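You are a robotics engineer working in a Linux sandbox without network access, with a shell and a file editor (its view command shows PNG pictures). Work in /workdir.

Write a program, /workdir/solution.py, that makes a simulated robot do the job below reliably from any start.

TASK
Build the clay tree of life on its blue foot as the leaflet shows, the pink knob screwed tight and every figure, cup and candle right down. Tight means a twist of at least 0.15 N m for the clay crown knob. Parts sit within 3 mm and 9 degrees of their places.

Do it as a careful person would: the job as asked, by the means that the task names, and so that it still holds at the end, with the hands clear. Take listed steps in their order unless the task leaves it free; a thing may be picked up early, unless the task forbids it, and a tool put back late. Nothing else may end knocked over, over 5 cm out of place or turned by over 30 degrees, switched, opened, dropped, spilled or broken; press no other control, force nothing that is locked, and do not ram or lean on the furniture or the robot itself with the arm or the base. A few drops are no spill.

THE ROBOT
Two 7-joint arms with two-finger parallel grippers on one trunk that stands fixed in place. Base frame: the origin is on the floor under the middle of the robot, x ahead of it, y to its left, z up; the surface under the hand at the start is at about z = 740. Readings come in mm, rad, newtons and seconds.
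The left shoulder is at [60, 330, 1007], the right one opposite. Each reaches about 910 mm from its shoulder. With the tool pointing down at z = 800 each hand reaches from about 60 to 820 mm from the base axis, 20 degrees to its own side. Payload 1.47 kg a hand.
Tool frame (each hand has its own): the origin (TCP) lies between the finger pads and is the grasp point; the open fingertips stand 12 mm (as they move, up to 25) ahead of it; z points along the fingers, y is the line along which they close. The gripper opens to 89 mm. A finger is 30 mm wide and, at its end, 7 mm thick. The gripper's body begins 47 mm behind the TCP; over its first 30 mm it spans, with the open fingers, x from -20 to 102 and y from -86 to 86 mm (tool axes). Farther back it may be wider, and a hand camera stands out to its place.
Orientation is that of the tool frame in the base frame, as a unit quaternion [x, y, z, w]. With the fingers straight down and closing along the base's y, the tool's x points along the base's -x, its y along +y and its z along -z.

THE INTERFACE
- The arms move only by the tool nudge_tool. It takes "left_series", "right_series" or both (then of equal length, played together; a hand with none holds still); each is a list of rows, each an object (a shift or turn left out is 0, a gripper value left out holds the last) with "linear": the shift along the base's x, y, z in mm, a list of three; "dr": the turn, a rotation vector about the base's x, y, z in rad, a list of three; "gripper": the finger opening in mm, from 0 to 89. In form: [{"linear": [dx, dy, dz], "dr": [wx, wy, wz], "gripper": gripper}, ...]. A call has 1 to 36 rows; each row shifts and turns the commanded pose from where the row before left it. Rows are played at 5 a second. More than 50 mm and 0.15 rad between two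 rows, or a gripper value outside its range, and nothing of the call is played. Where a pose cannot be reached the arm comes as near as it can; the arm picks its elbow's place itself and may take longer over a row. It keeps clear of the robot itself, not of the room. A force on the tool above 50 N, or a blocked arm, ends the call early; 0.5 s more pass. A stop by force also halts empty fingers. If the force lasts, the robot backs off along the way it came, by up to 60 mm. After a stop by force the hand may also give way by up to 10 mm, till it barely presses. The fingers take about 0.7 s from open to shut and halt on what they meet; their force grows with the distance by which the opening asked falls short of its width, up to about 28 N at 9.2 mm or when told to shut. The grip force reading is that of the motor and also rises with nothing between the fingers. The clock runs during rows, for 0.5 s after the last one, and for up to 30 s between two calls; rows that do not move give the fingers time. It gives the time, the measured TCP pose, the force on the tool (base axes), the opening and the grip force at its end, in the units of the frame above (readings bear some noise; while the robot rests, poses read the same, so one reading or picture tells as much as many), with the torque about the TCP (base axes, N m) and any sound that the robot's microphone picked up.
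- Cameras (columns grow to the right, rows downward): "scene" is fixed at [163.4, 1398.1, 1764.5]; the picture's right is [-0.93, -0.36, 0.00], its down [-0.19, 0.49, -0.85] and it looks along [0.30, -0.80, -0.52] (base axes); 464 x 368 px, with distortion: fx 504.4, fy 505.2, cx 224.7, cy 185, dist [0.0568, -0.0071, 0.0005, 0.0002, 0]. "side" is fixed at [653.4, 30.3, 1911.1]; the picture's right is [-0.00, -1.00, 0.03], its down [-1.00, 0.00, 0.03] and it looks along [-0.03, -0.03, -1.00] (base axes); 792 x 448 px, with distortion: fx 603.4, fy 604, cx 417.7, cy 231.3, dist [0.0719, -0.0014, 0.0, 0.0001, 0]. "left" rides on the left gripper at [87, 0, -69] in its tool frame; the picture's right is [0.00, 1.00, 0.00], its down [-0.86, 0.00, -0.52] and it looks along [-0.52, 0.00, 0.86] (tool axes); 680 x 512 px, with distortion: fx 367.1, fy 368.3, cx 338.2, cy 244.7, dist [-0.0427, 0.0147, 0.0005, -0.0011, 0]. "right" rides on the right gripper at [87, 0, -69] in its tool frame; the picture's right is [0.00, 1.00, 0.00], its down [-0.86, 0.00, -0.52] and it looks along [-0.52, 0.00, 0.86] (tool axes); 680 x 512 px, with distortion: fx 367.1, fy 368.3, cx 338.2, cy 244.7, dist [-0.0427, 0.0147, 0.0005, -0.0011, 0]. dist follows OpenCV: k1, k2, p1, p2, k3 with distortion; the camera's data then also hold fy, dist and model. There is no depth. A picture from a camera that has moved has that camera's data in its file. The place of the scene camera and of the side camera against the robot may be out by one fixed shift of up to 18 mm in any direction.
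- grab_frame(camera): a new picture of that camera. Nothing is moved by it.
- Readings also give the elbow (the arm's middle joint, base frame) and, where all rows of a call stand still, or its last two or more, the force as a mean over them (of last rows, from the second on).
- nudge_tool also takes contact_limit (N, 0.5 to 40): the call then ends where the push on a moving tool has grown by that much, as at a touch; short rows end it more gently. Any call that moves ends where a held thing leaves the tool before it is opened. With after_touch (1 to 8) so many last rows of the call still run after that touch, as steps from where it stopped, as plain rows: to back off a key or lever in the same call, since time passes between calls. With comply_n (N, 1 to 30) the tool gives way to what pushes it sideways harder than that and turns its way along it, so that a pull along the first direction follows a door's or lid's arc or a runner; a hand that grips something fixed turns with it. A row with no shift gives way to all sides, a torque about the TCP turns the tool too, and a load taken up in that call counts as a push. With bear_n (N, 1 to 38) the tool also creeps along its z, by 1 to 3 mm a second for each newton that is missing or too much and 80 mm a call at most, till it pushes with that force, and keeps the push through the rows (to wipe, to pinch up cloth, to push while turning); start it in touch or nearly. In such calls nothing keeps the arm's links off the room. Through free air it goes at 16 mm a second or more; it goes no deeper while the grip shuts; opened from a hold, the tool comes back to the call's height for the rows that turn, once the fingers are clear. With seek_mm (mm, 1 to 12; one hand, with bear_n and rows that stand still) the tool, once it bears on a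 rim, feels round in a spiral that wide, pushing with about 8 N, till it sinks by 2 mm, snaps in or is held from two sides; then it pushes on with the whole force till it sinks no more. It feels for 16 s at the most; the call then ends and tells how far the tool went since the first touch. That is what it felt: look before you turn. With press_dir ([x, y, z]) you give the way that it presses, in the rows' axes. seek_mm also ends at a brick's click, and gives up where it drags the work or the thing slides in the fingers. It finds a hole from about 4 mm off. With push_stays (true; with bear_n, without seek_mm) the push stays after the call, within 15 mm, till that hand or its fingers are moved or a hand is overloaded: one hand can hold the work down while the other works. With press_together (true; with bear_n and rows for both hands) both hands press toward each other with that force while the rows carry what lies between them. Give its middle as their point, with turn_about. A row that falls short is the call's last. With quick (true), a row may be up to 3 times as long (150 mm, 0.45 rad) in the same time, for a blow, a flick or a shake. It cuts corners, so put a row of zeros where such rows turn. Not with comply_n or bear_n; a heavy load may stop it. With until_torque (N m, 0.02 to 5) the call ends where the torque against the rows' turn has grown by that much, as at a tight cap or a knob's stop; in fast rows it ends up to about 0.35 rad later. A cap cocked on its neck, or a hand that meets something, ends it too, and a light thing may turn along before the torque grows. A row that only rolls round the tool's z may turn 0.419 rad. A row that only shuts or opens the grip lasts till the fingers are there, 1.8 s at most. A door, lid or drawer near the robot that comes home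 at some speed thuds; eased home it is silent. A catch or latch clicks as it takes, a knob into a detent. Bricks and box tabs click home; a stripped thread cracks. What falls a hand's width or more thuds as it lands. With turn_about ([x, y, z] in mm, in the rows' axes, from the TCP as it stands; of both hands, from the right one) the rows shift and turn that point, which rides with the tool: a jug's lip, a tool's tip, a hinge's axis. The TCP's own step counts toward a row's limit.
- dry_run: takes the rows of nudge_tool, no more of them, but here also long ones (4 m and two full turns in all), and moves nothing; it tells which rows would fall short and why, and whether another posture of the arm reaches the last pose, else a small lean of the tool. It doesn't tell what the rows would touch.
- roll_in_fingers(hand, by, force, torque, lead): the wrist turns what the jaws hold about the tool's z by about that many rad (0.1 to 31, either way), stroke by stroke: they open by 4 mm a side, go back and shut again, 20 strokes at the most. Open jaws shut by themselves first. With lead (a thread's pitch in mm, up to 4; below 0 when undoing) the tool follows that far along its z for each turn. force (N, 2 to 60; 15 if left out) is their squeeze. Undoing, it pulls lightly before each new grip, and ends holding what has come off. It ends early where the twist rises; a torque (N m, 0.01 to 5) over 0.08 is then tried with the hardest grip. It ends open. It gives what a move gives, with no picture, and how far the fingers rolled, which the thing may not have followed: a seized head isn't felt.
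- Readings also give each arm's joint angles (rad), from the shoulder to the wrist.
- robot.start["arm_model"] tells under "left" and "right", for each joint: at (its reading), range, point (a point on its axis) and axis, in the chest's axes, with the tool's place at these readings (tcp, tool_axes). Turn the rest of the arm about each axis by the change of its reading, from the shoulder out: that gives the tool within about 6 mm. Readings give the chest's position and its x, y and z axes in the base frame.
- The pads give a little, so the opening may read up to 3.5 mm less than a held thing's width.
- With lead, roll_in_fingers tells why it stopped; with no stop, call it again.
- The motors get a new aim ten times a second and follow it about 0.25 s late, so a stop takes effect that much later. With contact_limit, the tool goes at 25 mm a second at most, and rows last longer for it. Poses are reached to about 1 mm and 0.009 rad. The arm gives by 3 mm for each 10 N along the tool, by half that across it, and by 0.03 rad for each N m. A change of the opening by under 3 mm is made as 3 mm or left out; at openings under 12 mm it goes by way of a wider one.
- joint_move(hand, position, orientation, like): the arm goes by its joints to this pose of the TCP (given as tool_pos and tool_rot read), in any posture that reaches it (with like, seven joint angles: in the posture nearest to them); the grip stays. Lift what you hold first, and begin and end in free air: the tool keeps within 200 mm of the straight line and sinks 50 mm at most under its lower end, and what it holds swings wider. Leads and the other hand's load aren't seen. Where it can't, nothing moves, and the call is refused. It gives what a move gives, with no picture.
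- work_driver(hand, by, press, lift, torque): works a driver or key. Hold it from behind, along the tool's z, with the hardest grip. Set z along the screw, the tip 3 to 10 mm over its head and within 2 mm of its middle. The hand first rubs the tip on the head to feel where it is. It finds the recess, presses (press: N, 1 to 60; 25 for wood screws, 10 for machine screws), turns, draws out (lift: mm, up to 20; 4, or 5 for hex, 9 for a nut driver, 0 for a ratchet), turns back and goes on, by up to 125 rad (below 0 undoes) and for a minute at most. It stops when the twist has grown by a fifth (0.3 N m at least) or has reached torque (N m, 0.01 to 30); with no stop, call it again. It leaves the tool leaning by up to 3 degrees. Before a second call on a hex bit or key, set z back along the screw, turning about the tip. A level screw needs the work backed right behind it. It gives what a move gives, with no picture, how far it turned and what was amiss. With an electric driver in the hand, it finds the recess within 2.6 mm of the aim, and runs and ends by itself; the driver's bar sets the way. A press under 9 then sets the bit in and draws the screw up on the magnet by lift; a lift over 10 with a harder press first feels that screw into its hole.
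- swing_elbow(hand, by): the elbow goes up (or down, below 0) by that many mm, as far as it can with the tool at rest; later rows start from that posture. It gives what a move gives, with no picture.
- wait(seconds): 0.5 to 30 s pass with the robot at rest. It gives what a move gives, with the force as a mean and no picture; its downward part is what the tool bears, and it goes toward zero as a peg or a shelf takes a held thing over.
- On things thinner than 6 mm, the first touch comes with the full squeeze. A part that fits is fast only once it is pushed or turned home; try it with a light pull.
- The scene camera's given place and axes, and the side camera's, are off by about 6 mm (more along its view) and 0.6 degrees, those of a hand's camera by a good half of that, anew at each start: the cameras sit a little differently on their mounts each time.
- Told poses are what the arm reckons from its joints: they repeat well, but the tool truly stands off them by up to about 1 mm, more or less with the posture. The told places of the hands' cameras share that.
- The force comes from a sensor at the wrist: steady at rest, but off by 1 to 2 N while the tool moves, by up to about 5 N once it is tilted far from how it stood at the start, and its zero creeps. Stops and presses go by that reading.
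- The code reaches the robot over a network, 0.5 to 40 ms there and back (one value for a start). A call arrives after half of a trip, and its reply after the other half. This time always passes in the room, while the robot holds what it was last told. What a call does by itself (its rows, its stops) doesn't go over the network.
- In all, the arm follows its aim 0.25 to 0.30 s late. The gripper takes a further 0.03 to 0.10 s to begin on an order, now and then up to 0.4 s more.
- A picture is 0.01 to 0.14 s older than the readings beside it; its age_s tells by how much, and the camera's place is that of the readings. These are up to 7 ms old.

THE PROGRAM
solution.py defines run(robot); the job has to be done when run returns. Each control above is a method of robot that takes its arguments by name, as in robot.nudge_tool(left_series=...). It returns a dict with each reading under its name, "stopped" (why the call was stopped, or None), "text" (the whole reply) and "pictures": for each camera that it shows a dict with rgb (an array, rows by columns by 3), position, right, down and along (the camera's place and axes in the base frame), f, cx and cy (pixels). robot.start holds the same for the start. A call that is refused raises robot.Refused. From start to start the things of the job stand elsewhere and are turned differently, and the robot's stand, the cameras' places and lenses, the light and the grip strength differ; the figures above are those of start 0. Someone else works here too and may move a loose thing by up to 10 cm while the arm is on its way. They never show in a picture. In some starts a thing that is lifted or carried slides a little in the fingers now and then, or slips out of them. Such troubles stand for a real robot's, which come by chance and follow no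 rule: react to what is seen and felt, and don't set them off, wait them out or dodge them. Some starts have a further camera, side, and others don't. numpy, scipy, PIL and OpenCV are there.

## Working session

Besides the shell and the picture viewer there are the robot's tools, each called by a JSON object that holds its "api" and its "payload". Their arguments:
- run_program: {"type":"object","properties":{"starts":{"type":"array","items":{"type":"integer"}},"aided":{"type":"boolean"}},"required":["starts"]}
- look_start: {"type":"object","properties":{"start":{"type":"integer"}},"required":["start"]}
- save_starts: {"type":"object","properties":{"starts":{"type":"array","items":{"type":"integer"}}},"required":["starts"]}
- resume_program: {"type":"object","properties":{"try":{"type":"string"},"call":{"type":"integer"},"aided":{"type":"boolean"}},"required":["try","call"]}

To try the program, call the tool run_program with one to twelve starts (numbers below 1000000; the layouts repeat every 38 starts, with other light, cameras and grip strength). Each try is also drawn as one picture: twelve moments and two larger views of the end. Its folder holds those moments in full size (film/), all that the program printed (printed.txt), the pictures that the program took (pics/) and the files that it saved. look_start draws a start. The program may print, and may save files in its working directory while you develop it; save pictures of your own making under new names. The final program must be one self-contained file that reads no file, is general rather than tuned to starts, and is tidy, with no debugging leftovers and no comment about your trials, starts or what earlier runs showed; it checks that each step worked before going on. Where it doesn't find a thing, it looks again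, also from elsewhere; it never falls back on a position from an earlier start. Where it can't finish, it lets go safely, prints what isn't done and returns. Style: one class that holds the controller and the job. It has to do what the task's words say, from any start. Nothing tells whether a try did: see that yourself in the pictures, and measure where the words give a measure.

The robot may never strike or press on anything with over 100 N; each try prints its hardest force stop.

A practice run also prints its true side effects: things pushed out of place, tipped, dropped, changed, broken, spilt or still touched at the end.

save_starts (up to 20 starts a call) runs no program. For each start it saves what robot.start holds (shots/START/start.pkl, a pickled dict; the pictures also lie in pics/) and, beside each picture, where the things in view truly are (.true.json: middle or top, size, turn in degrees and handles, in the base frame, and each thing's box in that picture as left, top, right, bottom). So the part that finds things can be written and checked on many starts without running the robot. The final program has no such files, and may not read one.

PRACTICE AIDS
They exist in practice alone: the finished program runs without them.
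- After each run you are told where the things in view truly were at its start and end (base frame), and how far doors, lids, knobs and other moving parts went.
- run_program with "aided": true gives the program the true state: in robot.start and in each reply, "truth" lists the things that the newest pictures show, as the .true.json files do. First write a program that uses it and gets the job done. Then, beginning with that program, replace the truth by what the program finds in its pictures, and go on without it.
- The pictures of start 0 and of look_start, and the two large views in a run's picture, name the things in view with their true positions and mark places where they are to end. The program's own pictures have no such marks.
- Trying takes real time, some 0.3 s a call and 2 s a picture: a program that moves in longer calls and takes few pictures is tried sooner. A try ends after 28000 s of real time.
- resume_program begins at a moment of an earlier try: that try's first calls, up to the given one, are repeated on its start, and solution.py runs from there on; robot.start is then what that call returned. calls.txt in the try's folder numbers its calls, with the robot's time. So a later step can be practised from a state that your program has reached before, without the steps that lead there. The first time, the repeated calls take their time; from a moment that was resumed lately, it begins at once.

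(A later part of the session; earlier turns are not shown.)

```bash
cd /workdir && grep -n "shunned" src/*.py; cat src/h_job.py
```

```text
src/g_grips.py:183:def chooser(arm, site, options, shunned=()):
src/g_grips.py:186:    Tool poses near the shunned ones cost more."""
src/g_grips.py:191:    for tool in shunned:
src/h_job.py:31:        self.shunned = {hand: [] for hand in HANDS}
src/h_job.py:403:        return {hand: chooser(self.arms[hand], site, options, self.shunned[hand]) for hand in hands}
src/h_job.py:493:        """Travels to a pose over the one to be used; if that fails, the use is shunned from then on."""
src/h_job.py:497:            self.shunned[hand] += [use.tool] * 2
src/h_job.py:518:            self.shunned[hand].append(use.tool)
src/h_job.py:549:        use = chooser(self.arms[hand], site, [grip], self.shunned[hand]).best(0)


# ---------------------------------------------------------------- the robot at work

class Trouble(Exception):
    """A step that did not work and may be tried again."""


def other(hand):
    return HANDS[1 - HANDS.index(hand)]


def among(thing, things):
    return any(thing is each for each in things)


class TreeBuilder:
    """Drives both arms and builds the tree."""

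    def __init__(self, robot):
        self.robot = robot
        self.now = robot.start
        self.arms = {hand: arm_model(robot.start, hand) for hand in HANDS}
        self.aims = {hand: Record(pose=self.tool(hand), count=1) for hand in HANDS}
        self.mounts = {hand: np.eye(4) for hand in HANDS}
        self.gains = {}
        self.table = Record(height=740.0, corners=None, backdrop=None)
        self.things = []
        self.tree = {}
        self.held = {}
        self.shunned = {hand: [] for hand in HANDS}
        self.tight = False
        self.foot_lost = False
        self.doubted = np.eye(4)
        self.last_seen = np.array([500.0, 0, 0])
        self.searched = collections.Counter()

    # -- readings

    def ask(self, name, **arguments):
        try:
            return getattr(self.robot, name)(**arguments)
        except self.robot.Refused as refusal:
            raise Trouble(f"{name} was refused: {refusal}") from refusal

    def call(self, name, **arguments):
        self.now = self.ask(name, **arguments)
        return self.now["stopped"]

    def tool(self, hand):
        return pose(self.now[f"{hand}_tool_pos"], Rotation.from_quat(self.now[f"{hand}_tool_rot"]).as_matrix())

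    def angles(self, hand):
        return unflipped(self.now[f"{hand}_joint angles"])

    def width(self, hand):
        return float(np.clip(self.now[f"{hand}_width"], 0, 89))

    def force(self, hand):
        return np.array(self.now[f"{hand}_wrist_force"])

    def side(self, hand):
        return np.sign(self.arms[hand].shoulder[1])

    # -- moving

    def rows(self, hand, poses):
        return [{"linear": (b[:3, 3] - a[:3, 3]).tolist(), "dr": rotation_between(a, b).tolist()}
                for a, b in zip([self.aims[hand].pose, *poses], poses)]

    def play(self, hand, poses, **options):
        """Moves the hand through the poses, one row each, and keeps track of the commanded pose."""
        aim, rows = self.aims[hand], self.rows(hand, poses)
        for first in range(0, len(rows), 36):
            if self.call("nudge_tool", **{f"{hand}_series": rows[first:first + 36]}, **options):
                break
        if self.now["stopped"] or "bear_n" in options or length(poses[-1], self.tool(hand)) > 12:
            self.reset_aim(hand)
        else:
            aim.count = min(aim.count + 1, 6)
            aim.pose = blend(poses[-1], self.tool(hand), 1 / aim.count * (np.linalg.norm(self.force(hand)) < 2))
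        return self.now["stopped"]

    def reset_aim(self, hand):
        self.aims[hand] = Record(pose=self.tool(hand), count=1)

    def glide(self, hand, goal, stride=45.0, **options):
        if self.play(hand, eased([self.aims[hand].pose, goal], stride), **options):
            raise Trouble(f"the {hand} hand was stopped: {self.now['stopped']}")

    def jaws(self, hand, opening):
        if abs(opening - self.width(hand)) > 1.5:
            self.call("nudge_tool", **{f"{hand}_series": [{"gripper": float(opening)}]})

    def obstacles(self, hand=None, without=(), coming=()):
        """All things at rest, the points of those that are yet to come, and for a hand also the other arm."""
        left_out = [*without, *(hold.thing for hold in self.held.values())]
        points = [apply(thing.pose, thing.kind.skin) for thing in self.things if not among(thing, left_out)]
        points += [self.table.backdrop, *coming]
        if hand:
            far = other(hand)
            limb = limb_points(self.arms[far], self.angles(far))[:, None] + 52 * spread_directions(24)
            points += [apply(self.tool(far), gripper_skin(round(self.width(far)))), limb.reshape(-1, 3)]
            if far in self.held:
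                points.append(apply(self.tool(far) @ self.held[far].part, self.held[far].thing.kind.skin))
        return cloud(points, self.table.height)

    def room(self, hand, tool, obstacles, enough):
        """The gap round the hand and its load at this pose."""
        gap = clearance(gripper(round(self.width(hand))), tool, obstacles, enough)
        if hand in self.held:
            hold = self.held[hand]
            gap = min(gap, clearance(envelope(hold.thing.kind.name), tool @ hold.part, obstacles, enough))
        return gap

    def way_out(self, hand, tool, obstacles):
        """The pose in free air that the roomiest straight shift from this one leads to."""
        least, best = min(self.room(hand, tool, obstacles, 22) - 0.5, 2), (np.inf, tool)
        for way in (Z, -tool[:3, 2], *spread_directions(90)[:30]):
            cost = 0.3 * (1 - way[2])
            for step in range(0, 220, 8):
                gap = self.room(hand, pose(step * way) @ tool, obstacles, 22)
                cost += tightness(gap) + 0.04
                if gap < least or cost > best[0]:
                    break
                if gap > 21:
                    best = (cost, pose(step * way) @ tool)
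                    break
        return best[1]

    def routes(self, hand, goal):
        """Ways to the goal that keep clear of everything, the lowest first, as stretches with their strides."""
        arm, obstacles, start = self.arms[hand], self.obstacles(hand), self.aims[hand].pose
        final = posture(arm, goal)

        def free(tool):
            needed = (margin + 0.2 * length(tool, end) for margin, end in zip(margins, ends))
            return self.room(hand, tool, obstacles, 22) >= min(berth, *needed)

        for berth, hemmed_in in itertools.product((20, 10), (False, True)) if final is not None else ():
            ends = [self.way_out(hand, end, obstacles) if hemmed_in else end for end in (start, goal)]
            margins = [self.room(hand, end, obstacles, 22) - 2 for end in ends]
            top = max(end[2, 3] for end in ends)
            for rise, pull in [(None, 0), *itertools.product((0, 35, 70, 110, 160, 220, 290), (0, 110))]:
                above = [end if rise is None else
                         shift(*pull * unit((arm.shoulder - end[:3, 3])[:2]), top + rise - end[2, 3]) @ end
                         for end in ends]
                postures = [solve(arm, above[0], self.angles(hand)), posture(arm, above[1])]
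                middles = [swung(arm, self.angles(hand), final, *above)]
                if rise is not None and all(each is not None for each in postures):
                    middles.append([above[0], *jointly(arm, *postures)[1:-1], above[1]])
                for middle in middles:
                    parts = [between(start, ends[0]), between(ends[0], above[0]), middle,
                             between(above[1], ends[1]), between(ends[1], goal)]
                    if all(map(free, sum(parts[1:4], []))) and self.follows(hand, sum(parts, []), obstacles):
                        yield [each for each in zip(parts, (12, 47, 47, 47, 12)) if len(each[0]) > 1]

    def follows(self, hand, tools, obstacles):
        arm, angles = self.arms[hand], self.angles(hand)
        for tool in tools:
            angles = solve(arm, tool, angles)
            if angles is None or limb_clearance(arm, angles, obstacles) < 10:
                return False
        return True

    def in_reach(self, hand, tools):
        tools = tools[::-1][::len(tools) // 36 + 1][::-1]
        return "short" not in self.ask("dry_run", **{f"{hand}_series": self.rows(hand, tools)})["text"]

    def travel(self, hand, goal, may_unwind=True, **options):
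        for route in itertools.islice(self.routes(hand, goal), 4):
            if not route or self.in_reach(hand, [tool for stretch, _ in route for tool in stretch[1:]]):
                break
        else:
            if not may_unwind:
                raise Trouble(f"no free way for the {hand} hand")
            self.unwind(hand)
            return self.travel(hand, goal, False, **options)
        tools = [tool for stretch, stride in route for tool in eased(stretch, stride)]
        if tools and (self.play(hand, tools, **options) or length(self.tool(hand), goal) > 12):
            raise Trouble(f"the {hand} hand fell short: {self.now['stopped']}")

    def parking(self, hand):
        return shift(330, 520 * self.side(hand), self.table.height + 300) @ DOWN

    def park(self, hand):
        if length(self.tool(hand), self.parking(hand)) > 10:
            self.travel(hand, self.parking(hand))
        if self.twisted(hand):
            self.unwind(hand)

    def twisted(self, hand):
        plain = posture(self.arms[hand], self.tool(hand))
        return plain is None or np.abs(plain - self.now[f"{hand}_joint angles"])[:3].max() > 0.8

    def unwind(self, hand):
        """Rises into free air and goes by the joints to the parking place, in the arm's plain posture."""
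        arm, goal = self.arms[hand], self.parking(hand)
        if length(self.tool(hand), goal) > 10:
            start = self.way_out(hand, self.aims[hand].pose, self.obstacles(hand))
            rise = max(self.table.height + 340 - start[2, 3], 0)
            self.glide(hand, start, 12)
            self.glide(hand, shift(z=min(rise, 90)) @ start, 20)
            self.glide(hand, shift(*0.4 * rise * unit((arm.shoulder - start[:3, 3])[:2]), rise) @ start)
        stopped = self.call("joint_move", hand=hand, position=goal[:3, 3].tolist(), like=posture(arm, goal).tolist(),
                            orientation=Rotation.from_matrix(goal[:3, :3]).as_quat().tolist())
        self.reset_aim(hand)
        if stopped:
            raise Trouble(f"the {hand} hand was stopped: {stopped}")

    # -- looking

    def look(self, hand):
        self.call("wait", seconds=0.5)
        picture = self.ask("grab_frame", camera=hand)["pictures"][hand]
        if hand not in self.gains:
            self.gains[hand] = wood_gain(np.float32(picture["rgb"]))
        bodies = finger_bodies(self.tool(hand), self.width(hand))
        return make_view(picture, camera_pose(picture) @ self.mounts[hand], self.gains[hand], bodies)

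    def look_at(self, hand, points, span, earlier=(), blockers=()):
        """A view of the points from a free place, and from a side that the earlier views don't have."""
        arm, obstacles, middle = self.arms[hand], self.obstacles(hand), np.mean(points, 0)
        tools = np.array([eye_pose(middle, azimuth, tilt, span * far) for azimuth in range(0, 360, 20)
                          for tilt in (-20, 0, 20, 40, 60, 80) for far in (1, 1.35, 2)])
        lenses = tools[:, :3, :3] @ LENS + tools[:, :3, 3]
        spans = np.linalg.norm(lenses - middle, axis=1)
        costs = 0.5 * strain(arm, tools) + 2 * spans / span + [length(tool, self.tool(hand)) / 700 for tool in tools]
        for view in earlier:
            costs += 5 * np.maximum((lenses - middle) @ unit(view.pose[:3, 3] - middle) / spans, 0.3) ** 2

        def usable(index):
            angles = posture(arm, tools[index])
            return (angles is not None and abs(angles[6]) < 2.7 and in_sight(lenses[index], points, blockers)
                    and clearance(gripper(89), tools[index], obstacles, 25) > 24
                    and limb_clearance(arm, angles, obstacles) > 30)

        for index in itertools.islice(filter(usable, np.argsort(costs)[:np.isfinite(costs).sum()]), 0, 12, 5):
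            with contextlib.suppress(Trouble):
                self.travel(hand, tools[index])
                self.jaws(hand, 89)
                return [self.look(hand)]
        return []

    def remount(self, hand, views, things, reaches):
        change, rise = calibrate(views, things, reaches)
        self.mounts[hand] = self.mounts[hand] @ change
        for view in views:
            view.pose = view.pose @ change
            view.hidden = silhouette(view, view.fingers, 3)
        return rise

    def scan(self, hand):
        """Views of this hand's half of the table, with its camera's colours and mount set right."""
        views, back = [], turn(Z, 180) @ DOWN
        self.glide(other(hand), shift(380, -480 * self.side(hand), 1060) @ back)
        for x, y in ((340, 480), (590, 480), (590, 270), (590, 60), (340, 60), (340, 270)):
            self.glide(hand, shift(x, y * self.side(hand), 1050) @ back)
            views.append(self.look(hand))
        self.jaws(hand, 35)
        views.append(self.look(hand))
        self.jaws(hand, 89)
        gain = np.median([wood_gain(view.rgb) for view in views], 0)
        self.gains[hand] = self.gains[hand] * gain
        for view in views:
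            develop(view, view.rgb * gain)
        self.remount(hand, views[-2:], [], (22, 14, 8, 4, 3, 2, 2))
        for view in views[:-2]:
            view.pose = view.pose @ self.mounts[hand]
            view.hidden = silhouette(view, view.fingers, 3)
        return views

    def survey(self):
        """Looks over the table with both hands and finds all things."""
        views = {hand: self.scan(hand) for hand in HANDS}
        every = views["left"] + views["right"]
        self.table.corners = table_outline(every, self.table.height)
        self.table.backdrop = backdrop(self.table)
        marks = detect(every, self.table, {"foot": 1, "rack": 2, "wide bough": 1, "narrow bough": 1})
        self.table.height += np.mean([self.remount(hand, views[hand], marks, (4, 3, 2, 2)) for hand in HANDS])
        self.things = detect(every, self.table, self.missing())
        for hand in HANDS:
            self.park(hand)

    def missing(self):
        counts = {name: sort.count - sum(thing.kind is sort for thing in self.things) for name, sort in KINDS.items()}
        return {name: count for name, count in counts.items() if count > 0}

    def loose(self, sort=None):
        busy = [*self.tree.values(), *(hold.thing for hold in self.held.values())]
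        return [thing for thing in self.things if sort in (None, thing.kind) and not among(thing, busy)]

    def forget(self, thing):
        self.last_seen = centre_of(thing)
        self.things = [each for each in self.things if each is not thing]

    def bodies(self, without=(), near=None):
< truncated lines 307-582 >
...f key == "foot" and found.area < 2500:
            return found
        if key == "foot" and found.edges < 0.3:
            self.foot_lost = True
            raise Trouble("the foot is no longer where it was")
        self.relocate(key, found.pose if found.edges > 0.3 else start)
        return found

    def load_bodies(self, hand):
        hold = self.held[hand]
        return [(hold.thing.kind.solids, self.tool(hand) @ hold.part)]

    def witness(self, hand, own):
        """A view of the held part through the other hand's camera."""
        hold, tool = self.held[hand], self.tool(hand)
        body = [(gripper(round(self.width(hand))).solids, tool)]
        points = apply(tool @ hold.part, [(0, 0, -hold.thing.kind.stem), (0, 0, 3)])
        views = self.look_at(other(hand), points, 190, [own], body + self.bodies())
        for view in views:
            view.fingers = view.fingers + body
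        return views

    def line_up(self, hand, key, careful):
        """Brings the held part just over its seat; returns its use there."""
        entry, thing, views = SEATS[key].entry, self.held[hand].thing, []
        for close in (False, True):
            use = self.aim_held(hand, self.seat_site(key, thing, self.obstacles()))
            if close:
                self.approach(hand, use, shift(z=entry + 8) @ use.tool, contact_limit=5)
            else:
                goals = [shift(z=entry + height) @ use.tool for height in (45, 35, 25, 12)]
                reached = [goal for goal in goals if posture(self.arms[hand], shift(z=6) @ goal) is not None]
                self.approach(hand, use, (reached + goals[-1:])[0])
            seen = [self.look(hand)]
            sure = self.measure_hold(hand, seen)
            if close and (careful or not sure):
                seen += self.witness(hand, seen[0])
                self.measure_hold(hand, seen)
            careful |= not sure
            for view in seen:
                view.fingers = view.fingers + self.load_bodies(hand)
            views += seen
            self.track(SEATS[key].carrier, views)
        self.park(other(hand))
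        site = self.seat_site(key, thing, self.obstacles())
        site.penalties = np.array([0 if length(place, use.place) < 40 else np.inf for place in site.places])
        return self.aim_held(hand, site)

    def lower(self, hand, goal, entry, lowest):
        """Lowers the held part step by step, giving way sideways, till it bears.

        Returns its height over the goal then, or None if nothing bears it."""
        height, offset = entry + 3, np.zeros(2)
        self.glide(hand, shift(z=height) @ goal, 6)
        free = self.force(hand)
        while height > lowest:
            height -= 2 if height > entry - 22 else np.clip(height - 4, 2, 12)
            self.glide(hand, shift(*offset, height) @ goal, 6)
            push = self.force(hand) - free
            if push[2] > 2.5 and (push[2] > 7 or height < 2 or np.linalg.norm(push[:2]) < 0.25 * push[2]):
                return self.tool(hand)[2, 3] - goal[2, 3]
            if np.linalg.norm(push[:2]) > 0.7:
                offset = np.clip(offset + np.clip(push[:2] / 2.5, -1, 1), -5, 5)
        return None

    def release(self, hand, opening):
        hold = self.held.pop(hand)
        hold.thing.pose = self.tool(hand) @ hold.part
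        self.jaws(hand, opening)
        self.glide(hand, pose(HOVER * way_in(self.tool(hand))) @ self.aims[hand].pose, 10)
        return hold.thing

    def aim_low(self, hand, places):
        """The best use of the present hold at these poses, or as little over them as the fingers allow."""
        for lift in (0, 2, 4, 7, 12):
            site = site_of(self.held[hand].thing.kind, shift(z=lift) @ np.array(places), 30, self.obstacles())
            with contextlib.suppress(Trouble):
                return self.aim_held(hand, site), lift
        raise Trouble(f"the {site.kind.name} can't be laid down as it is held")

    def lay_aside(self, hand, places):
        """Lays the held part down in one of these poses."""
        use, lift = self.aim_low(hand, places)
        self.approach(hand, use, shift(z=35) @ use.tool)
        self.measure_hold(hand, [self.look(hand)])
        use, lift = self.aim_low(hand, [shift(z=-lift) @ use.place])
        entry = 2 + self.held[hand].thing.kind.stem * (use.place[2, 2] > 0.99)
        self.travel(hand, shift(z=entry + 10) @ use.tool, contact_limit=5)
        self.lower(hand, use.tool, entry, -6 - lift)
        self.release(hand, use.opening)

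    def let_down(self, hand, spot, yaw):
        """Lowers the hand at the spot till it or its load touches, and lets go there."""
        hold, attitude = self.held[hand], turn(Z, yaw) @ pose(axes=self.tool(hand)[:3, :3])
        corners = np.concatenate([gripper(round(hold.width)).outermost, apply(hold.part, hold.thing.kind.corners)])
        goal = shift(*spot, self.table.height - apply(attitude, corners)[:, 2].min()) @ attitude
        self.travel(hand, shift(z=30) @ goal)
        self.play(hand, eased([self.aims[hand].pose, shift(z=-15) @ goal], 3), contact_limit=3)
        self.release(hand, min(hold.width + 20, 89))

    def put_away(self, hand, neatly=True):
        """Puts the held part back, or else on a bare place: lying well if that can be, or just as it is held."""
        hold, obstacles = self.held[hand], self.obstacles()
        bare, good = self.free_spots(obstacles), self.places_aside(hold.thing, obstacles)
        ways = [(self.lay_aside, places) for places in ([hold.origin], good) if neatly and places]
        ways += [(self.let_down, spot, yaw) for yaw in (0, 60, -60, 120, -120) for spot in bare]
        for method, *arguments in ways:
            with contextlib.suppress(Trouble):
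                if self.holding(hand):
                    method(hand, *arguments)

    def insert(self, hand, key):
        """Sets the held part into its seat and lets go."""
        entry, slack = SEATS[key].entry, SCREW_TRAVEL * (key == "knob")
        for attempt, nudge in enumerate([(0, 0), (0, 0), (2, 0), (-2, 0), (0, 2), (0, -2)]):
            use = self.line_up(hand, key, attempt > 0 or SEATS[key].kind.name == "bird")
            left = self.lower(hand, shift(*nudge) @ use.tool, entry, -9)
            if left is not None and left < 3 + slack:
                break
            self.glide(hand, shift(z=use.tool[2, 3] + entry + 10 - self.tool(hand)[2, 3]) @ self.aims[hand].pose, 8)
            if left is None:
                self.held[hand].part = self.held[hand].expected = self.held[hand].taken
        else:
            raise Trouble(f"the {key} does not go in")
        if key == "knob" and use.grip.axial:
            self.spin(hand, 12)
        thing = self.release(hand, use.opening)
        thing.pose = shift(z=slack / 2) @ use.place
        self.measure_seated(thing, key, [self.look(hand)])
        if key not in self.tree:
            self.measure_seated(thing, key, self.look_round(centre_of(thing), 190 + thing.kind.size / 2, hand))

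    def fit_seated(self, thing, key, views):
        self.track(SEATS[key].carrier, views)
        others = self.bodies([thing], centre_of(thing))
        return fit(thing.kind, thing.pose, views, (0.7, 0.7, 3, 1, 1, 8), others, (12, 8, 6, 4, 3, 2))

    def measure_seated(self, thing, key, views):
        """Measures a part at its seat, and counts it to the tree if it sits right there."""
        if not views:
            raise Trouble(f"no view of the {key}")
        found = self.fit_seated(thing, key, views)
        thing.pose = found.pose
        if found.edges > 0.4 and self.in_place(thing, key):
            self.tree[key] = thing
        return found

    # -- the knob

    def spin(self, hand, radians):
        """Rolls the knob along its thread; tells whether it has begun to bind."""
        stopped = self.call("roll_in_fingers", hand=hand, by=radians, force=20, torque=0.06,
                            lead=PITCH * np.sign(radians))
        self.reset_aim(hand)
        return bool(stopped)

    def straddle_knob(self, hand, grip):
        """Measures the knob and centres the open fingers on it, with the wrist at the middle of its range."""
        knob, arm, start = self.tree["knob"], self.arms[hand], self.aims[hand].pose
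        view = self.look(hand)
        knob.pose = fit(knob.kind, knob.pose, [view], (0.4, 0.4, 5, 0.1, 0.1, 0.1), reaches=(25, 15, 8, 4, 2)).pose
        centred = pose(apply(knob.pose, grip.tool[:3, 3])) @ aligning(start[:3, 2], -Z) @ pose(axes=start[:3, :3])
        back = -np.degrees(self.angles(hand)[6]) * np.sign(arm.axes[6] @ arm.tool[:3, 2])
        self.play(hand, eased([start @ turn(Z, back * k / 8) for k in range(9)], 47))
        self.glide(hand, centred @ turn(Z, back), 5, contact_limit=6)
        return knob.pose[2, 3] - self.seat_pose("knob")[2, 3]

    def tighten(self):
        """Spins the knob down till it binds, then twists it tight while pressing the foot onto the table."""
        knob = self.tree["knob"]
        site = site_of(knob.kind, [knob.pose], 0, self.obstacles(without=[knob]), askew=np.inf)
        choosers = self.choosers(site, grips("knob"))
        plan = cheapest(choosers, choosers, 30)
        if not plan:
            raise Trouble("the knob can't be gripped from above")
        hand, use, binds = plan.hand, plan.pick, False
        self.ready(hand)
        self.jaws(hand, use.opening)
        self.approach(hand, use, shift(z=HOVER) @ use.tool)
        for _ in range(8):
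            height = self.straddle_knob(hand, use.grip)
            if binds and height < 1.2:
                break
            if binds:
                self.spin(hand, -4)
            binds = self.spin(hand, 15)
        else:
            raise Trouble("the knob does not run down its thread")
        self.jaws(hand, 0)
        start = self.aims[hand].pose
        self.play(hand, [start] * 5, bear_n=10)
        stopped = self.play(hand, [self.aims[hand].pose @ turn(Z, 1.5 * k) for k in range(1, 73)],
                            bear_n=10, until_torque=TWIST)
        self.jaws(hand, use.opening)
        self.glide(hand, shift(z=HOVER) @ self.aims[hand].pose, 10)
        self.track("narrow bough", [self.look(hand)])
        self.tight = bool(stopped) and "torque" in stopped

    # -- the job

    def install(self, key):
        """Makes one move toward filling this seat."""
        obstacle = self.in_the_way(key)
        thing, own, hand = obstacle or self.choose(key)
        self.examine(hand, thing)
        if self.in_place(thing, key):
            self.tree[key] = thing
            return
        plan = self.plan(thing, own)
        if not plan or obstacle and plan.rest is None:
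            raise Trouble(f"the {thing.kind.name} can't be gripped where it lies")
        self.ready(plan.hand)
        if not self.pick(plan.hand, thing, plan.pick) or plan.rest is ANYWHERE:
            self.put_away(plan.hand, neatly=False)
        elif plan.rest is None:
            self.insert(plan.hand, key)
        else:
            self.lay_aside(plan.hand, [plan.rest])
        if self.held:
            raise Trouble(f"the {thing.kind.name} has not been set down")

    def recover(self, step):
        """Empties the hands, and finds again what has got lost."""
        for hand in list(self.held):
            self.put_away(hand)
            if self.holding(hand):
                raise Trouble(f"the {self.held[hand].thing.kind.name} can't be put down")
            if hand in self.held:
                self.forget(self.held.pop(hand).thing)
                self.last_seen = self.tool(hand)[:3, 3]
        if self.foot_lost:
            self.find_foot()
        if step in SEATS and SEATS[step].kind.name in self.missing() \
                and np.linalg.norm((self.last_seen - self.seat_pose(step)[:3, 3])[:2]) < 80:
            self.search_seat(step)
        self.search(self.last_seen)

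    def amiss(self, key, views):
        """Whether the views clearly show that a part of the tree is gone or out of place."""
        thing = self.tree[key]
        found = self.fit_seated(thing, key, views)
        if found.edges > 0.5:
            return found.area > 120 and not self.in_place(found, key, 8)
        return absent(thing, views, self.bodies([thing], centre_of(thing)))

    def inspect(self):
        """Looks the finished tree over; a part that is out of place from close by, too, counts as loose again."""
        for side in (90, -90):
            views = self.look_round(apply(self.tree["foot"].pose, (side, 0, 110)), 260)
            for key, thing in list(self.tree.items()):
                if thing.kind.stem and views and SEATS[key].carrier in self.tree and self.amiss(key, views):
                    close = self.look_round(centre_of(thing), 200, blockers=self.bodies([thing]))
                    if close and self.amiss(key, close):
                        del self.tree[key]

    def plant(self):
        """Takes the foot as the root of the tree, with its x along the row of boughs."""
        if "foot" in self.missing():
            raise Trouble("the foot is not to be seen")
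        foot = self.loose(KINDS["foot"])[0]
        yaw = heading(foot.pose[:3, 0])
        foot.pose = foot.pose @ turn(Z, 90 + wrap(yaw, 90) - yaw)
        self.tree["foot"] = foot

    def to_do(self):
        steps = [key for key in SEATS if key not in self.tree]
        later = [key for key in steps if list(SEATS).index(key) > list(SEATS).index("knob")]
        return steps if self.tight else steps[:len(steps) - len(later)] + [TIGHTENING] + later

    def advance(self, step):
        try:
            self.tighten() if step == TIGHTENING else self.install(step)
        except Trouble as trouble:
            print(f"{step}: {trouble}")
            for _ in range(3):
                with contextlib.suppress(Trouble):
                    return self.recover(step)

    def work(self):
        """Takes the steps in their order, each again and again till it has worked."""
        tries = collections.Counter()
        while self.to_do() and tries[self.to_do()[0]] < 12:
            step = self.to_do()[0]
            tries[step] += 1
            self.advance(step)

    def build(self):
        """Does the whole job, draws the hands back and tells what is left undone."""
        try:
            self.survey()
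            self.search(np.r_[self.table.corners.mean(0), self.table.height])
            self.plant()
            self.work()
            if not self.to_do():
                self.inspect()
                self.work()
        except Trouble as trouble:
            print(f"Giving up: {trouble}")
        for hand in (*HANDS, *HANDS):
            with contextlib.suppress(Trouble):
                if self.holding(hand):
                    self.put_away(hand)
                self.park(hand)
        print(f"Not done: {', '.join(self.to_do())}" if self.to_do() else "The tree is built.")


def run(robot):
    TreeBuilder(robot).build()
```

```bash
cd /workdir && sed -n 300,590p src/h_job.py
```

```text
        return bodies_of(thing for thing in self.things if not among(thing, left_out) and
                         (near is None or np.linalg.norm(centre_of(thing) - near) < thing.kind.size + 150))

    def ready(self, hand):
        """Gets the other arm out of the way, and this one out of a twisted posture."""
        self.park(other(hand))
        if self.twisted(hand):
            self.park(hand)

    def look_round(self, point, span, hand=None, blockers=()):
        """Views of a point from two sides, by the hand on its side unless another is named."""
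        hand = hand or HANDS[int(point[1] < 0)]
        self.ready(hand)
        views = self.look_at(hand, [point], span, blockers=blockers)
        return views + self.look_at(hand, [point], span, views, blockers)

    def parts_missing(self):
        return bool(self.missing().keys() - {"rack", "leaflet"})

    def search(self, near):
        """Looks for missing parts round this point and all over the table, the least searched places first."""
        low, high = self.table.corners.min(0), self.table.corners.max(0)
        grid = itertools.product(low[0] + np.array([130, 380]), np.linspace(low[1] + 160, high[1] - 160, 5))
        here = tuple(30 * np.round(near[:2] / 30))
        for spot in sorted([here, *grid], key=lambda spot: (self.searched[spot], np.hypot(*np.subtract(spot, here)))):
            if not self.parts_missing():
                return
            self.searched[spot] += 1
            views = self.look_round(np.r_[spot, self.table.height], 320)
            self.things += detect(views, self.table, self.missing(), self.things)

    def search_seat(self, key):
        """Looks whether a missing part has got into this seat, or part of the way."""
        sort, place = SEATS[key].kind, self.seat_pose(key)
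        views = self.look_round(apply(place, sort.centre), 220 + sort.size)
        places = [shift(z=height) @ place @ turn(Z, yaw) for height in np.arange(0, SEATS[key].entry + 2, 4)
                  for yaw in range(0, sort.period or 1, 10)]
        if views:
            best = places[agreement(sort, places, views)[0].argmax()]
            found = fit(sort, best, views, (2, 2, 3, 5, 5, 10), self.bodies(), (9, 6, 4, 3, 2))
            if found.edges > 0.5 and found.colour > 0.2 and not any(overlap(found, each) for each in self.things):
                self.things.append(found)

    def find_foot(self):
        """Finds the foot again, with all that it carries."""
        foot = self.tree["foot"]
        views = self.look_round(centre_of(foot), 380)
        for found in detect(views, self.table, {"foot": 1}):
            yaw = heading(found.pose[:3, 0]) - heading(foot.pose[:3, 0])
            self.relocate("foot", found.pose @ turn(Z, wrap(yaw, 90) - yaw))
            self.foot_lost = False

    def examine(self, hand, thing):
        """Measures a loose part from close by, and checks that its neighbours are still where they were."""
        middle, known = centre_of(thing), len(self.things)
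        span = 170 + 0.8 * thing.kind.size
        views = self.look_round(middle + 5 * Z, span, hand, self.bodies([thing])) or self.look_round(middle, span)
        if not views:
            raise Trouble(f"no view of the {thing.kind.name}")
        for each in self.loose():
            near = np.linalg.norm(centre_of(each) - middle) < 130 + each.kind.size
            if near and each is not thing and each.kind.name in PINCHES \
                    and absent(each, views, self.bodies([each], centre_of(each))):
                self.forget(each)
        found = remeasure(thing, views, self.table, [each for each in self.things if each is not thing])
        if found:
            thing.pose = found.pose
        else:
            self.forget(thing)
        if self.missing():
            self.things += detect(views, self.table, self.missing(), self.things)
        if not found:
            raise Trouble(f"the {thing.kind.name} is no longer where it was")
        if len(self.things) < known:
            raise Trouble(f"something near the {thing.kind.name} has been moved")

    # -- planning

    def seat_pose(self, key):
        carrier = SEATS[key].carrier
        return (self.tree[carrier].pose if carrier in self.tree else self.seat_pose(carrier)) @ SEATS[key].place

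    def in_place(self, thing, key, degrees=4.5):
        """Whether the part is right down in this seat and faces the right way."""
        place = self.seat_pose(key)
        slack = SCREW_TRAVEL * (key == "knob" and not self.tight)
        offset = thing.pose[:3, 3] - place[:3, 3]
        return (thing.kind is SEATS[key].kind and np.linalg.norm(offset[:2]) < 3 and -2.5 < offset[2] < 2.5 + slack
                and difference(thing.kind, place, thing.pose) < degrees)

    def lift_of(self, thing):
        """How far a part has to rise to be free: from a hole, or from the rod."""
        x, y, z = apply(inverse(self.tree["foot"].pose), thing.pose[:3, 3])
        return max(30, (ROD_TOP + 12 - z) * (np.hypot(x, y) < 8))

    def seat_site(self, key, thing, obstacles):
        """A figure that lies on its side may first be stood in its socket facing any way."""
        any_way = thing.kind.name in ("bird", "sun") and thing.pose[2, 2] < 0.9
        return site_of(thing.kind, [self.seat_pose(key)], SEATS[key].entry + 12, obstacles, any_way,
                       3 * (key == "knob"))

    def choosers(self, site, options):
        hands = sorted(HANDS, key=lambda hand: -distance(self.tool(hand), self.parking(hand)))
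        return {hand: chooser(self.arms[hand], site, options, self.shunned[hand]) for hand in hands}

    def free_spots(self, obstacles, count=3):
        """A few bare places on the table, handy for both arms and away from where the boughs go."""
        foot = self.tree["foot"].pose
        taken = cKDTree(np.concatenate([obstacles.points, apply(foot, np.outer(np.arange(-170, 171, 20), X))])[:, :2])
        grid = level_grid(self.table.corners.min(0) + 70, self.table.corners.max(0) - 70)[::4, ::4].reshape(-1, 2)
        merit = np.minimum(taken.query(grid)[0], 75) - 0.12 * np.linalg.norm(grid - (470, foot[1, 3] / 2), axis=1)
        found = []
        for spot in grid[np.argsort(-merit)]:
            if len(found) < count and all(np.linalg.norm(spot - each) > 90 for each in found):
                found.append(spot)
        return found

    def places_aside(self, thing, obstacles, ups=None):
        """The poses in which a part fits on the bare places."""
        sort = thing.kind
        return [rest for spot in self.free_spots(obstacles, 3 if sort.small else 7)
                for rest in rests(sort, ups or RESTS[sort.name], spot, self.table.height)
                if sort.small or clearance(envelope(sort.name), shift(z=9) @ rest, obstacles, 14) > 13]

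    def righting(self, bough, obstacles):
        """A plan that rolls a fallen bough back onto its base, or None."""
        sources, best = self.choosers(site_of(bough.kind, [bough.pose], 30, obstacles), HUB_GRIPS), None
        for rest in self.places_aside(bough, obstacles, [SETTLING]):
            targets = self.choosers(site_of(bough.kind, [rest], 30, obstacles), HUB_GRIPS)
            best = leading_to(cheapest(sources, targets, best.cost - 0.3 if best else 30), rest) or best
        return best

    def plan(self, thing, key, limit=12.0, detours=True):
        """The best move of a part toward its seat: straight there, or to a place from where it is easier."""
        sort, earlier = thing.kind, list(SEATS)[:list(SEATS).index(key)]
        coming = [apply(self.seat_pose(each), SEATS[each].kind.skin) for each in earlier if each not in self.tree]
        now, then = self.obstacles(without=[thing]), self.obstacles(without=[thing], coming=coming)
        usual, rise = grips(sort.name), self.lift_of(thing)
        target = self.choosers(self.seat_site(key, thing, then), usual)
        best = cheapest(self.choosers(site_of(sort, [thing.pose], rise, then), usual), target, limit)
        if clearance(envelope(sort.name), thing.pose, cloud(coming), 6) < 6:
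            best = None
        if not detours or best and best.cost < 6:
            return best
        if not sort.small and thing.pose[2, 2] < 0.6 and (righting := self.righting(thing, now)):
            return righting
        start, extra = site_of(sort, [thing.pose], rise, now), makeshift_grips(sort, thing.pose)
        sources = self.choosers(start, usual), self.choosers(only_first(start), extra)
        limit, begun = best.cost - 1.5 if best else 2 * limit, time.process_time()
        for rest in self.places_aside(thing, then):
            if time.process_time() - begun > (40 if best else 150):
                break
            site = site_of(sort, [rest], 30, then)
            middle = self.choosers(site, usual)
            second = cheapest(target, middle, limit)
            for source, stop in zip(sources, (middle, self.choosers(site, extra))) if second else ():
                first = cheapest(source, stop, 2 * (limit - second.cost))
                if first:
                    best, limit = leading_to(first, rest), second.cost + first.cost / 2 - 0.3
        return best or min(filter(None, map(rescue, sources)), key=lambda plan: plan.cost, default=None)

    def choose(self, key):
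        """The loose part that is easiest to bring to this seat: with that seat and a hand."""
        things = self.loose(SEATS[key].kind)
        things = [thing for thing in things if distance(thing.pose, self.seat_pose(key)) < 25] or things
        if not things:
            raise Trouble(f"no {SEATS[key].kind.name} is to be seen")
        for detours in (False, True):
            best = None
            for thing in things:
                plan = self.plan(thing, key, best[1].cost - 0.3 if best and not detours else 12.0, detours)
                best = (thing, plan) if plan else best
                if best and detours:
                    break
            if best:
                return best[0], key, best[1].hand
        return things[0], key, None

    def in_the_way(self, key):
        """A loose part that blocks this seat, or that the wide bough would shut in: with its own seat and a hand."""
        ghost = cKDTree(apply(self.seat_pose(key), SEATS[key].kind.skin))
        for thing in self.loose():
            own = [name for name, seat in SEATS.items() if seat.kind is thing.kind and name not in self.tree]
            gap = ghost.query(apply(thing.pose, thing.kind.skin))[0].min()
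            if own and key not in own and gap < (100 if key == "wide bough" else 6):
                plan = self.plan(thing, own[-1])
                if plan and plan.rest is not None:
                    return thing, own[-1], plan.hand
        return None

    # -- taking and setting down

    def approach(self, hand, use, goal, **options):
        """Travels to a pose over the one to be used; if that fails, the use is shunned from then on."""
        try:
            self.travel(hand, goal, **options)
        except Trouble:
            self.shunned[hand] += [use.tool] * 2
            raise

    def pick(self, hand, thing, use):
        """Takes the part once a last look has shown it unmoved, and lifts it; tells whether it is held as planned."""
        way, rise = way_in(use.tool), self.lift_of(thing)
        hover = pose(HOVER * way) @ use.tool
        self.jaws(hand, use.opening)
        self.approach(hand, use, hover)
        if distance(thing.pose, self.doubted) > 2.5 \
                and shifted(thing, self.look(hand), self.bodies([thing], centre_of(thing))):
            self.doubted = thing.pose
            raise Trouble(f"the {thing.kind.name} has moved")
        try:
            self.glide(hand, pose(8 * way) @ use.tool, 5, contact_limit=6)
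            self.glide(hand, use.tool, 2.5, contact_limit=6)
            self.jaws(hand, 0)
            awry = not -7 < self.width(hand) - use.grip.width < (6 if use.grip.makeshift else 3)
            if self.width(hand) < 3 or awry and not use.grip.makeshift:
                raise Trouble(f"the fingers did not close on the {thing.kind.name}")
        except Trouble:
            self.shunned[hand].append(use.tool)
            self.jaws(hand, use.opening)
            self.glide(hand, hover, 8)
            raise
        part = inverse(self.tool(hand)) @ use.place
        part[1, 3] = inverse(use.grip.tool)[1, 3]
        self.held[hand] = Record(thing=thing, part=part, taken=part, expected=part, width=self.width(hand),
                                 grip=use.grip, origin=use.place, lean=0.8 if abs(use.place[2, 2]) > 0.999 else 4)
        self.glide(hand, shift(z=rise) @ use.tool, 8)
        return not awry and self.width(hand) > self.held[hand].width - 4

    def holding(self, hand):
        return hand in self.held and self.width(hand) > min(self.held[hand].width - 1.5, 4)

    def measure_hold(self, hand, views):
        """Finds where the part sits in the fingers; tells whether that is clear and as expected."""
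        if not self.holding(hand):
            raise Trouble(f"the {self.held[hand].thing.kind.name} has slipped out of the fingers")
        hold, tool = self.held[hand], self.tool(hand)
        found = fit_held(hold.thing.kind, tool @ hold.expected, views, tool, hold.lean)
        clear, ends = found.edges > 0.33, [(0, 0, -found.kind.stem), found.kind.centre]
        hold.part = inverse(tool) @ found.pose if clear else hold.expected
        change = np.linalg.norm(apply(hold.part, ends) - apply(hold.expected, ends), axis=1).max()
        if found.edges > 0.42 and (len(views) > 1 or change > 5):
            hold.expected, hold.lean = hold.part, min(hold.lean, 2) if change < 5 else 4
        return clear and change < 2.5

    def aim_held(self, hand, site):
        """The best use of the present hold at the site."""
        hold = self.held[hand]
        grip = Record(**{**vars(hold.grip), "tool": inverse(hold.part)})
        use = chooser(self.arms[hand], site, [grip], self.shunned[hand]).best(0)
        if not use:
            raise Trouble(f"the {site.kind.name} can't be set down as it is held")
        return use

    def relocate(self, key, place):
        """Moves a part of the tree, and all that it carries."""
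        change = place @ inverse(self.tree[key].pose)
        self.tree[key].pose = place
        for rider in [name for name in self.tree if name != "foot" and SEATS[name].carrier == key]:
            self.relocate(rider, change @ self.tree[rider].pose)

    def track(self, key, views):
        """Measures a part of the tree anew, after the parts that carry it."""
        if key != "foot":
            self.track(SEATS[key].carrier, views)
        thing = self.tree[key]
        others = self.bodies([thing], centre_of(thing))
        freedom = (3, 3, 0.1, 0.02, 0.02, 1.5) if key == "foot" else (1, 1, 0.15, 0.3, 0.3, 1.5)
        start = thing.pose
        if key != "foot":
            start = self.seat_pose(key)
            start = start @ turn(Z, heading(start[:3, :3].T @ thing.pose[:3, 0]))
        found = fit(thing.kind, start, views, freedom, others, (9, 6, 4, 3, 2))
        if key == "foot" and found.area < 2500:
            return found
        if key == "foot" and found.edges < 0.3:
            self.foot_lost = True
            raise Trouble("the foot is no longer where it was")
        self.relocate(key, found.pose if found.edges > 0.3 else start)
        return found

    def load_bodies(self, hand):
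        hold = self.held[hand]
        return [(hold.thing.kind.solids, self.tool(hand) @ hold.part)]

    def witness(self, hand, own):
        """A view of the held part through the other hand's camera."""
        hold, tool = self.held[hand], self.tool(hand)
        body = [(gripper(round(self.width(hand))).solids, tool)]
        points = apply(tool @ hold.part, [(0, 0, -hold.thing.kind.stem), (0, 0, 3)])
        views = self.look_at(other(hand), points, 190, [own], body + self.bodies())
```

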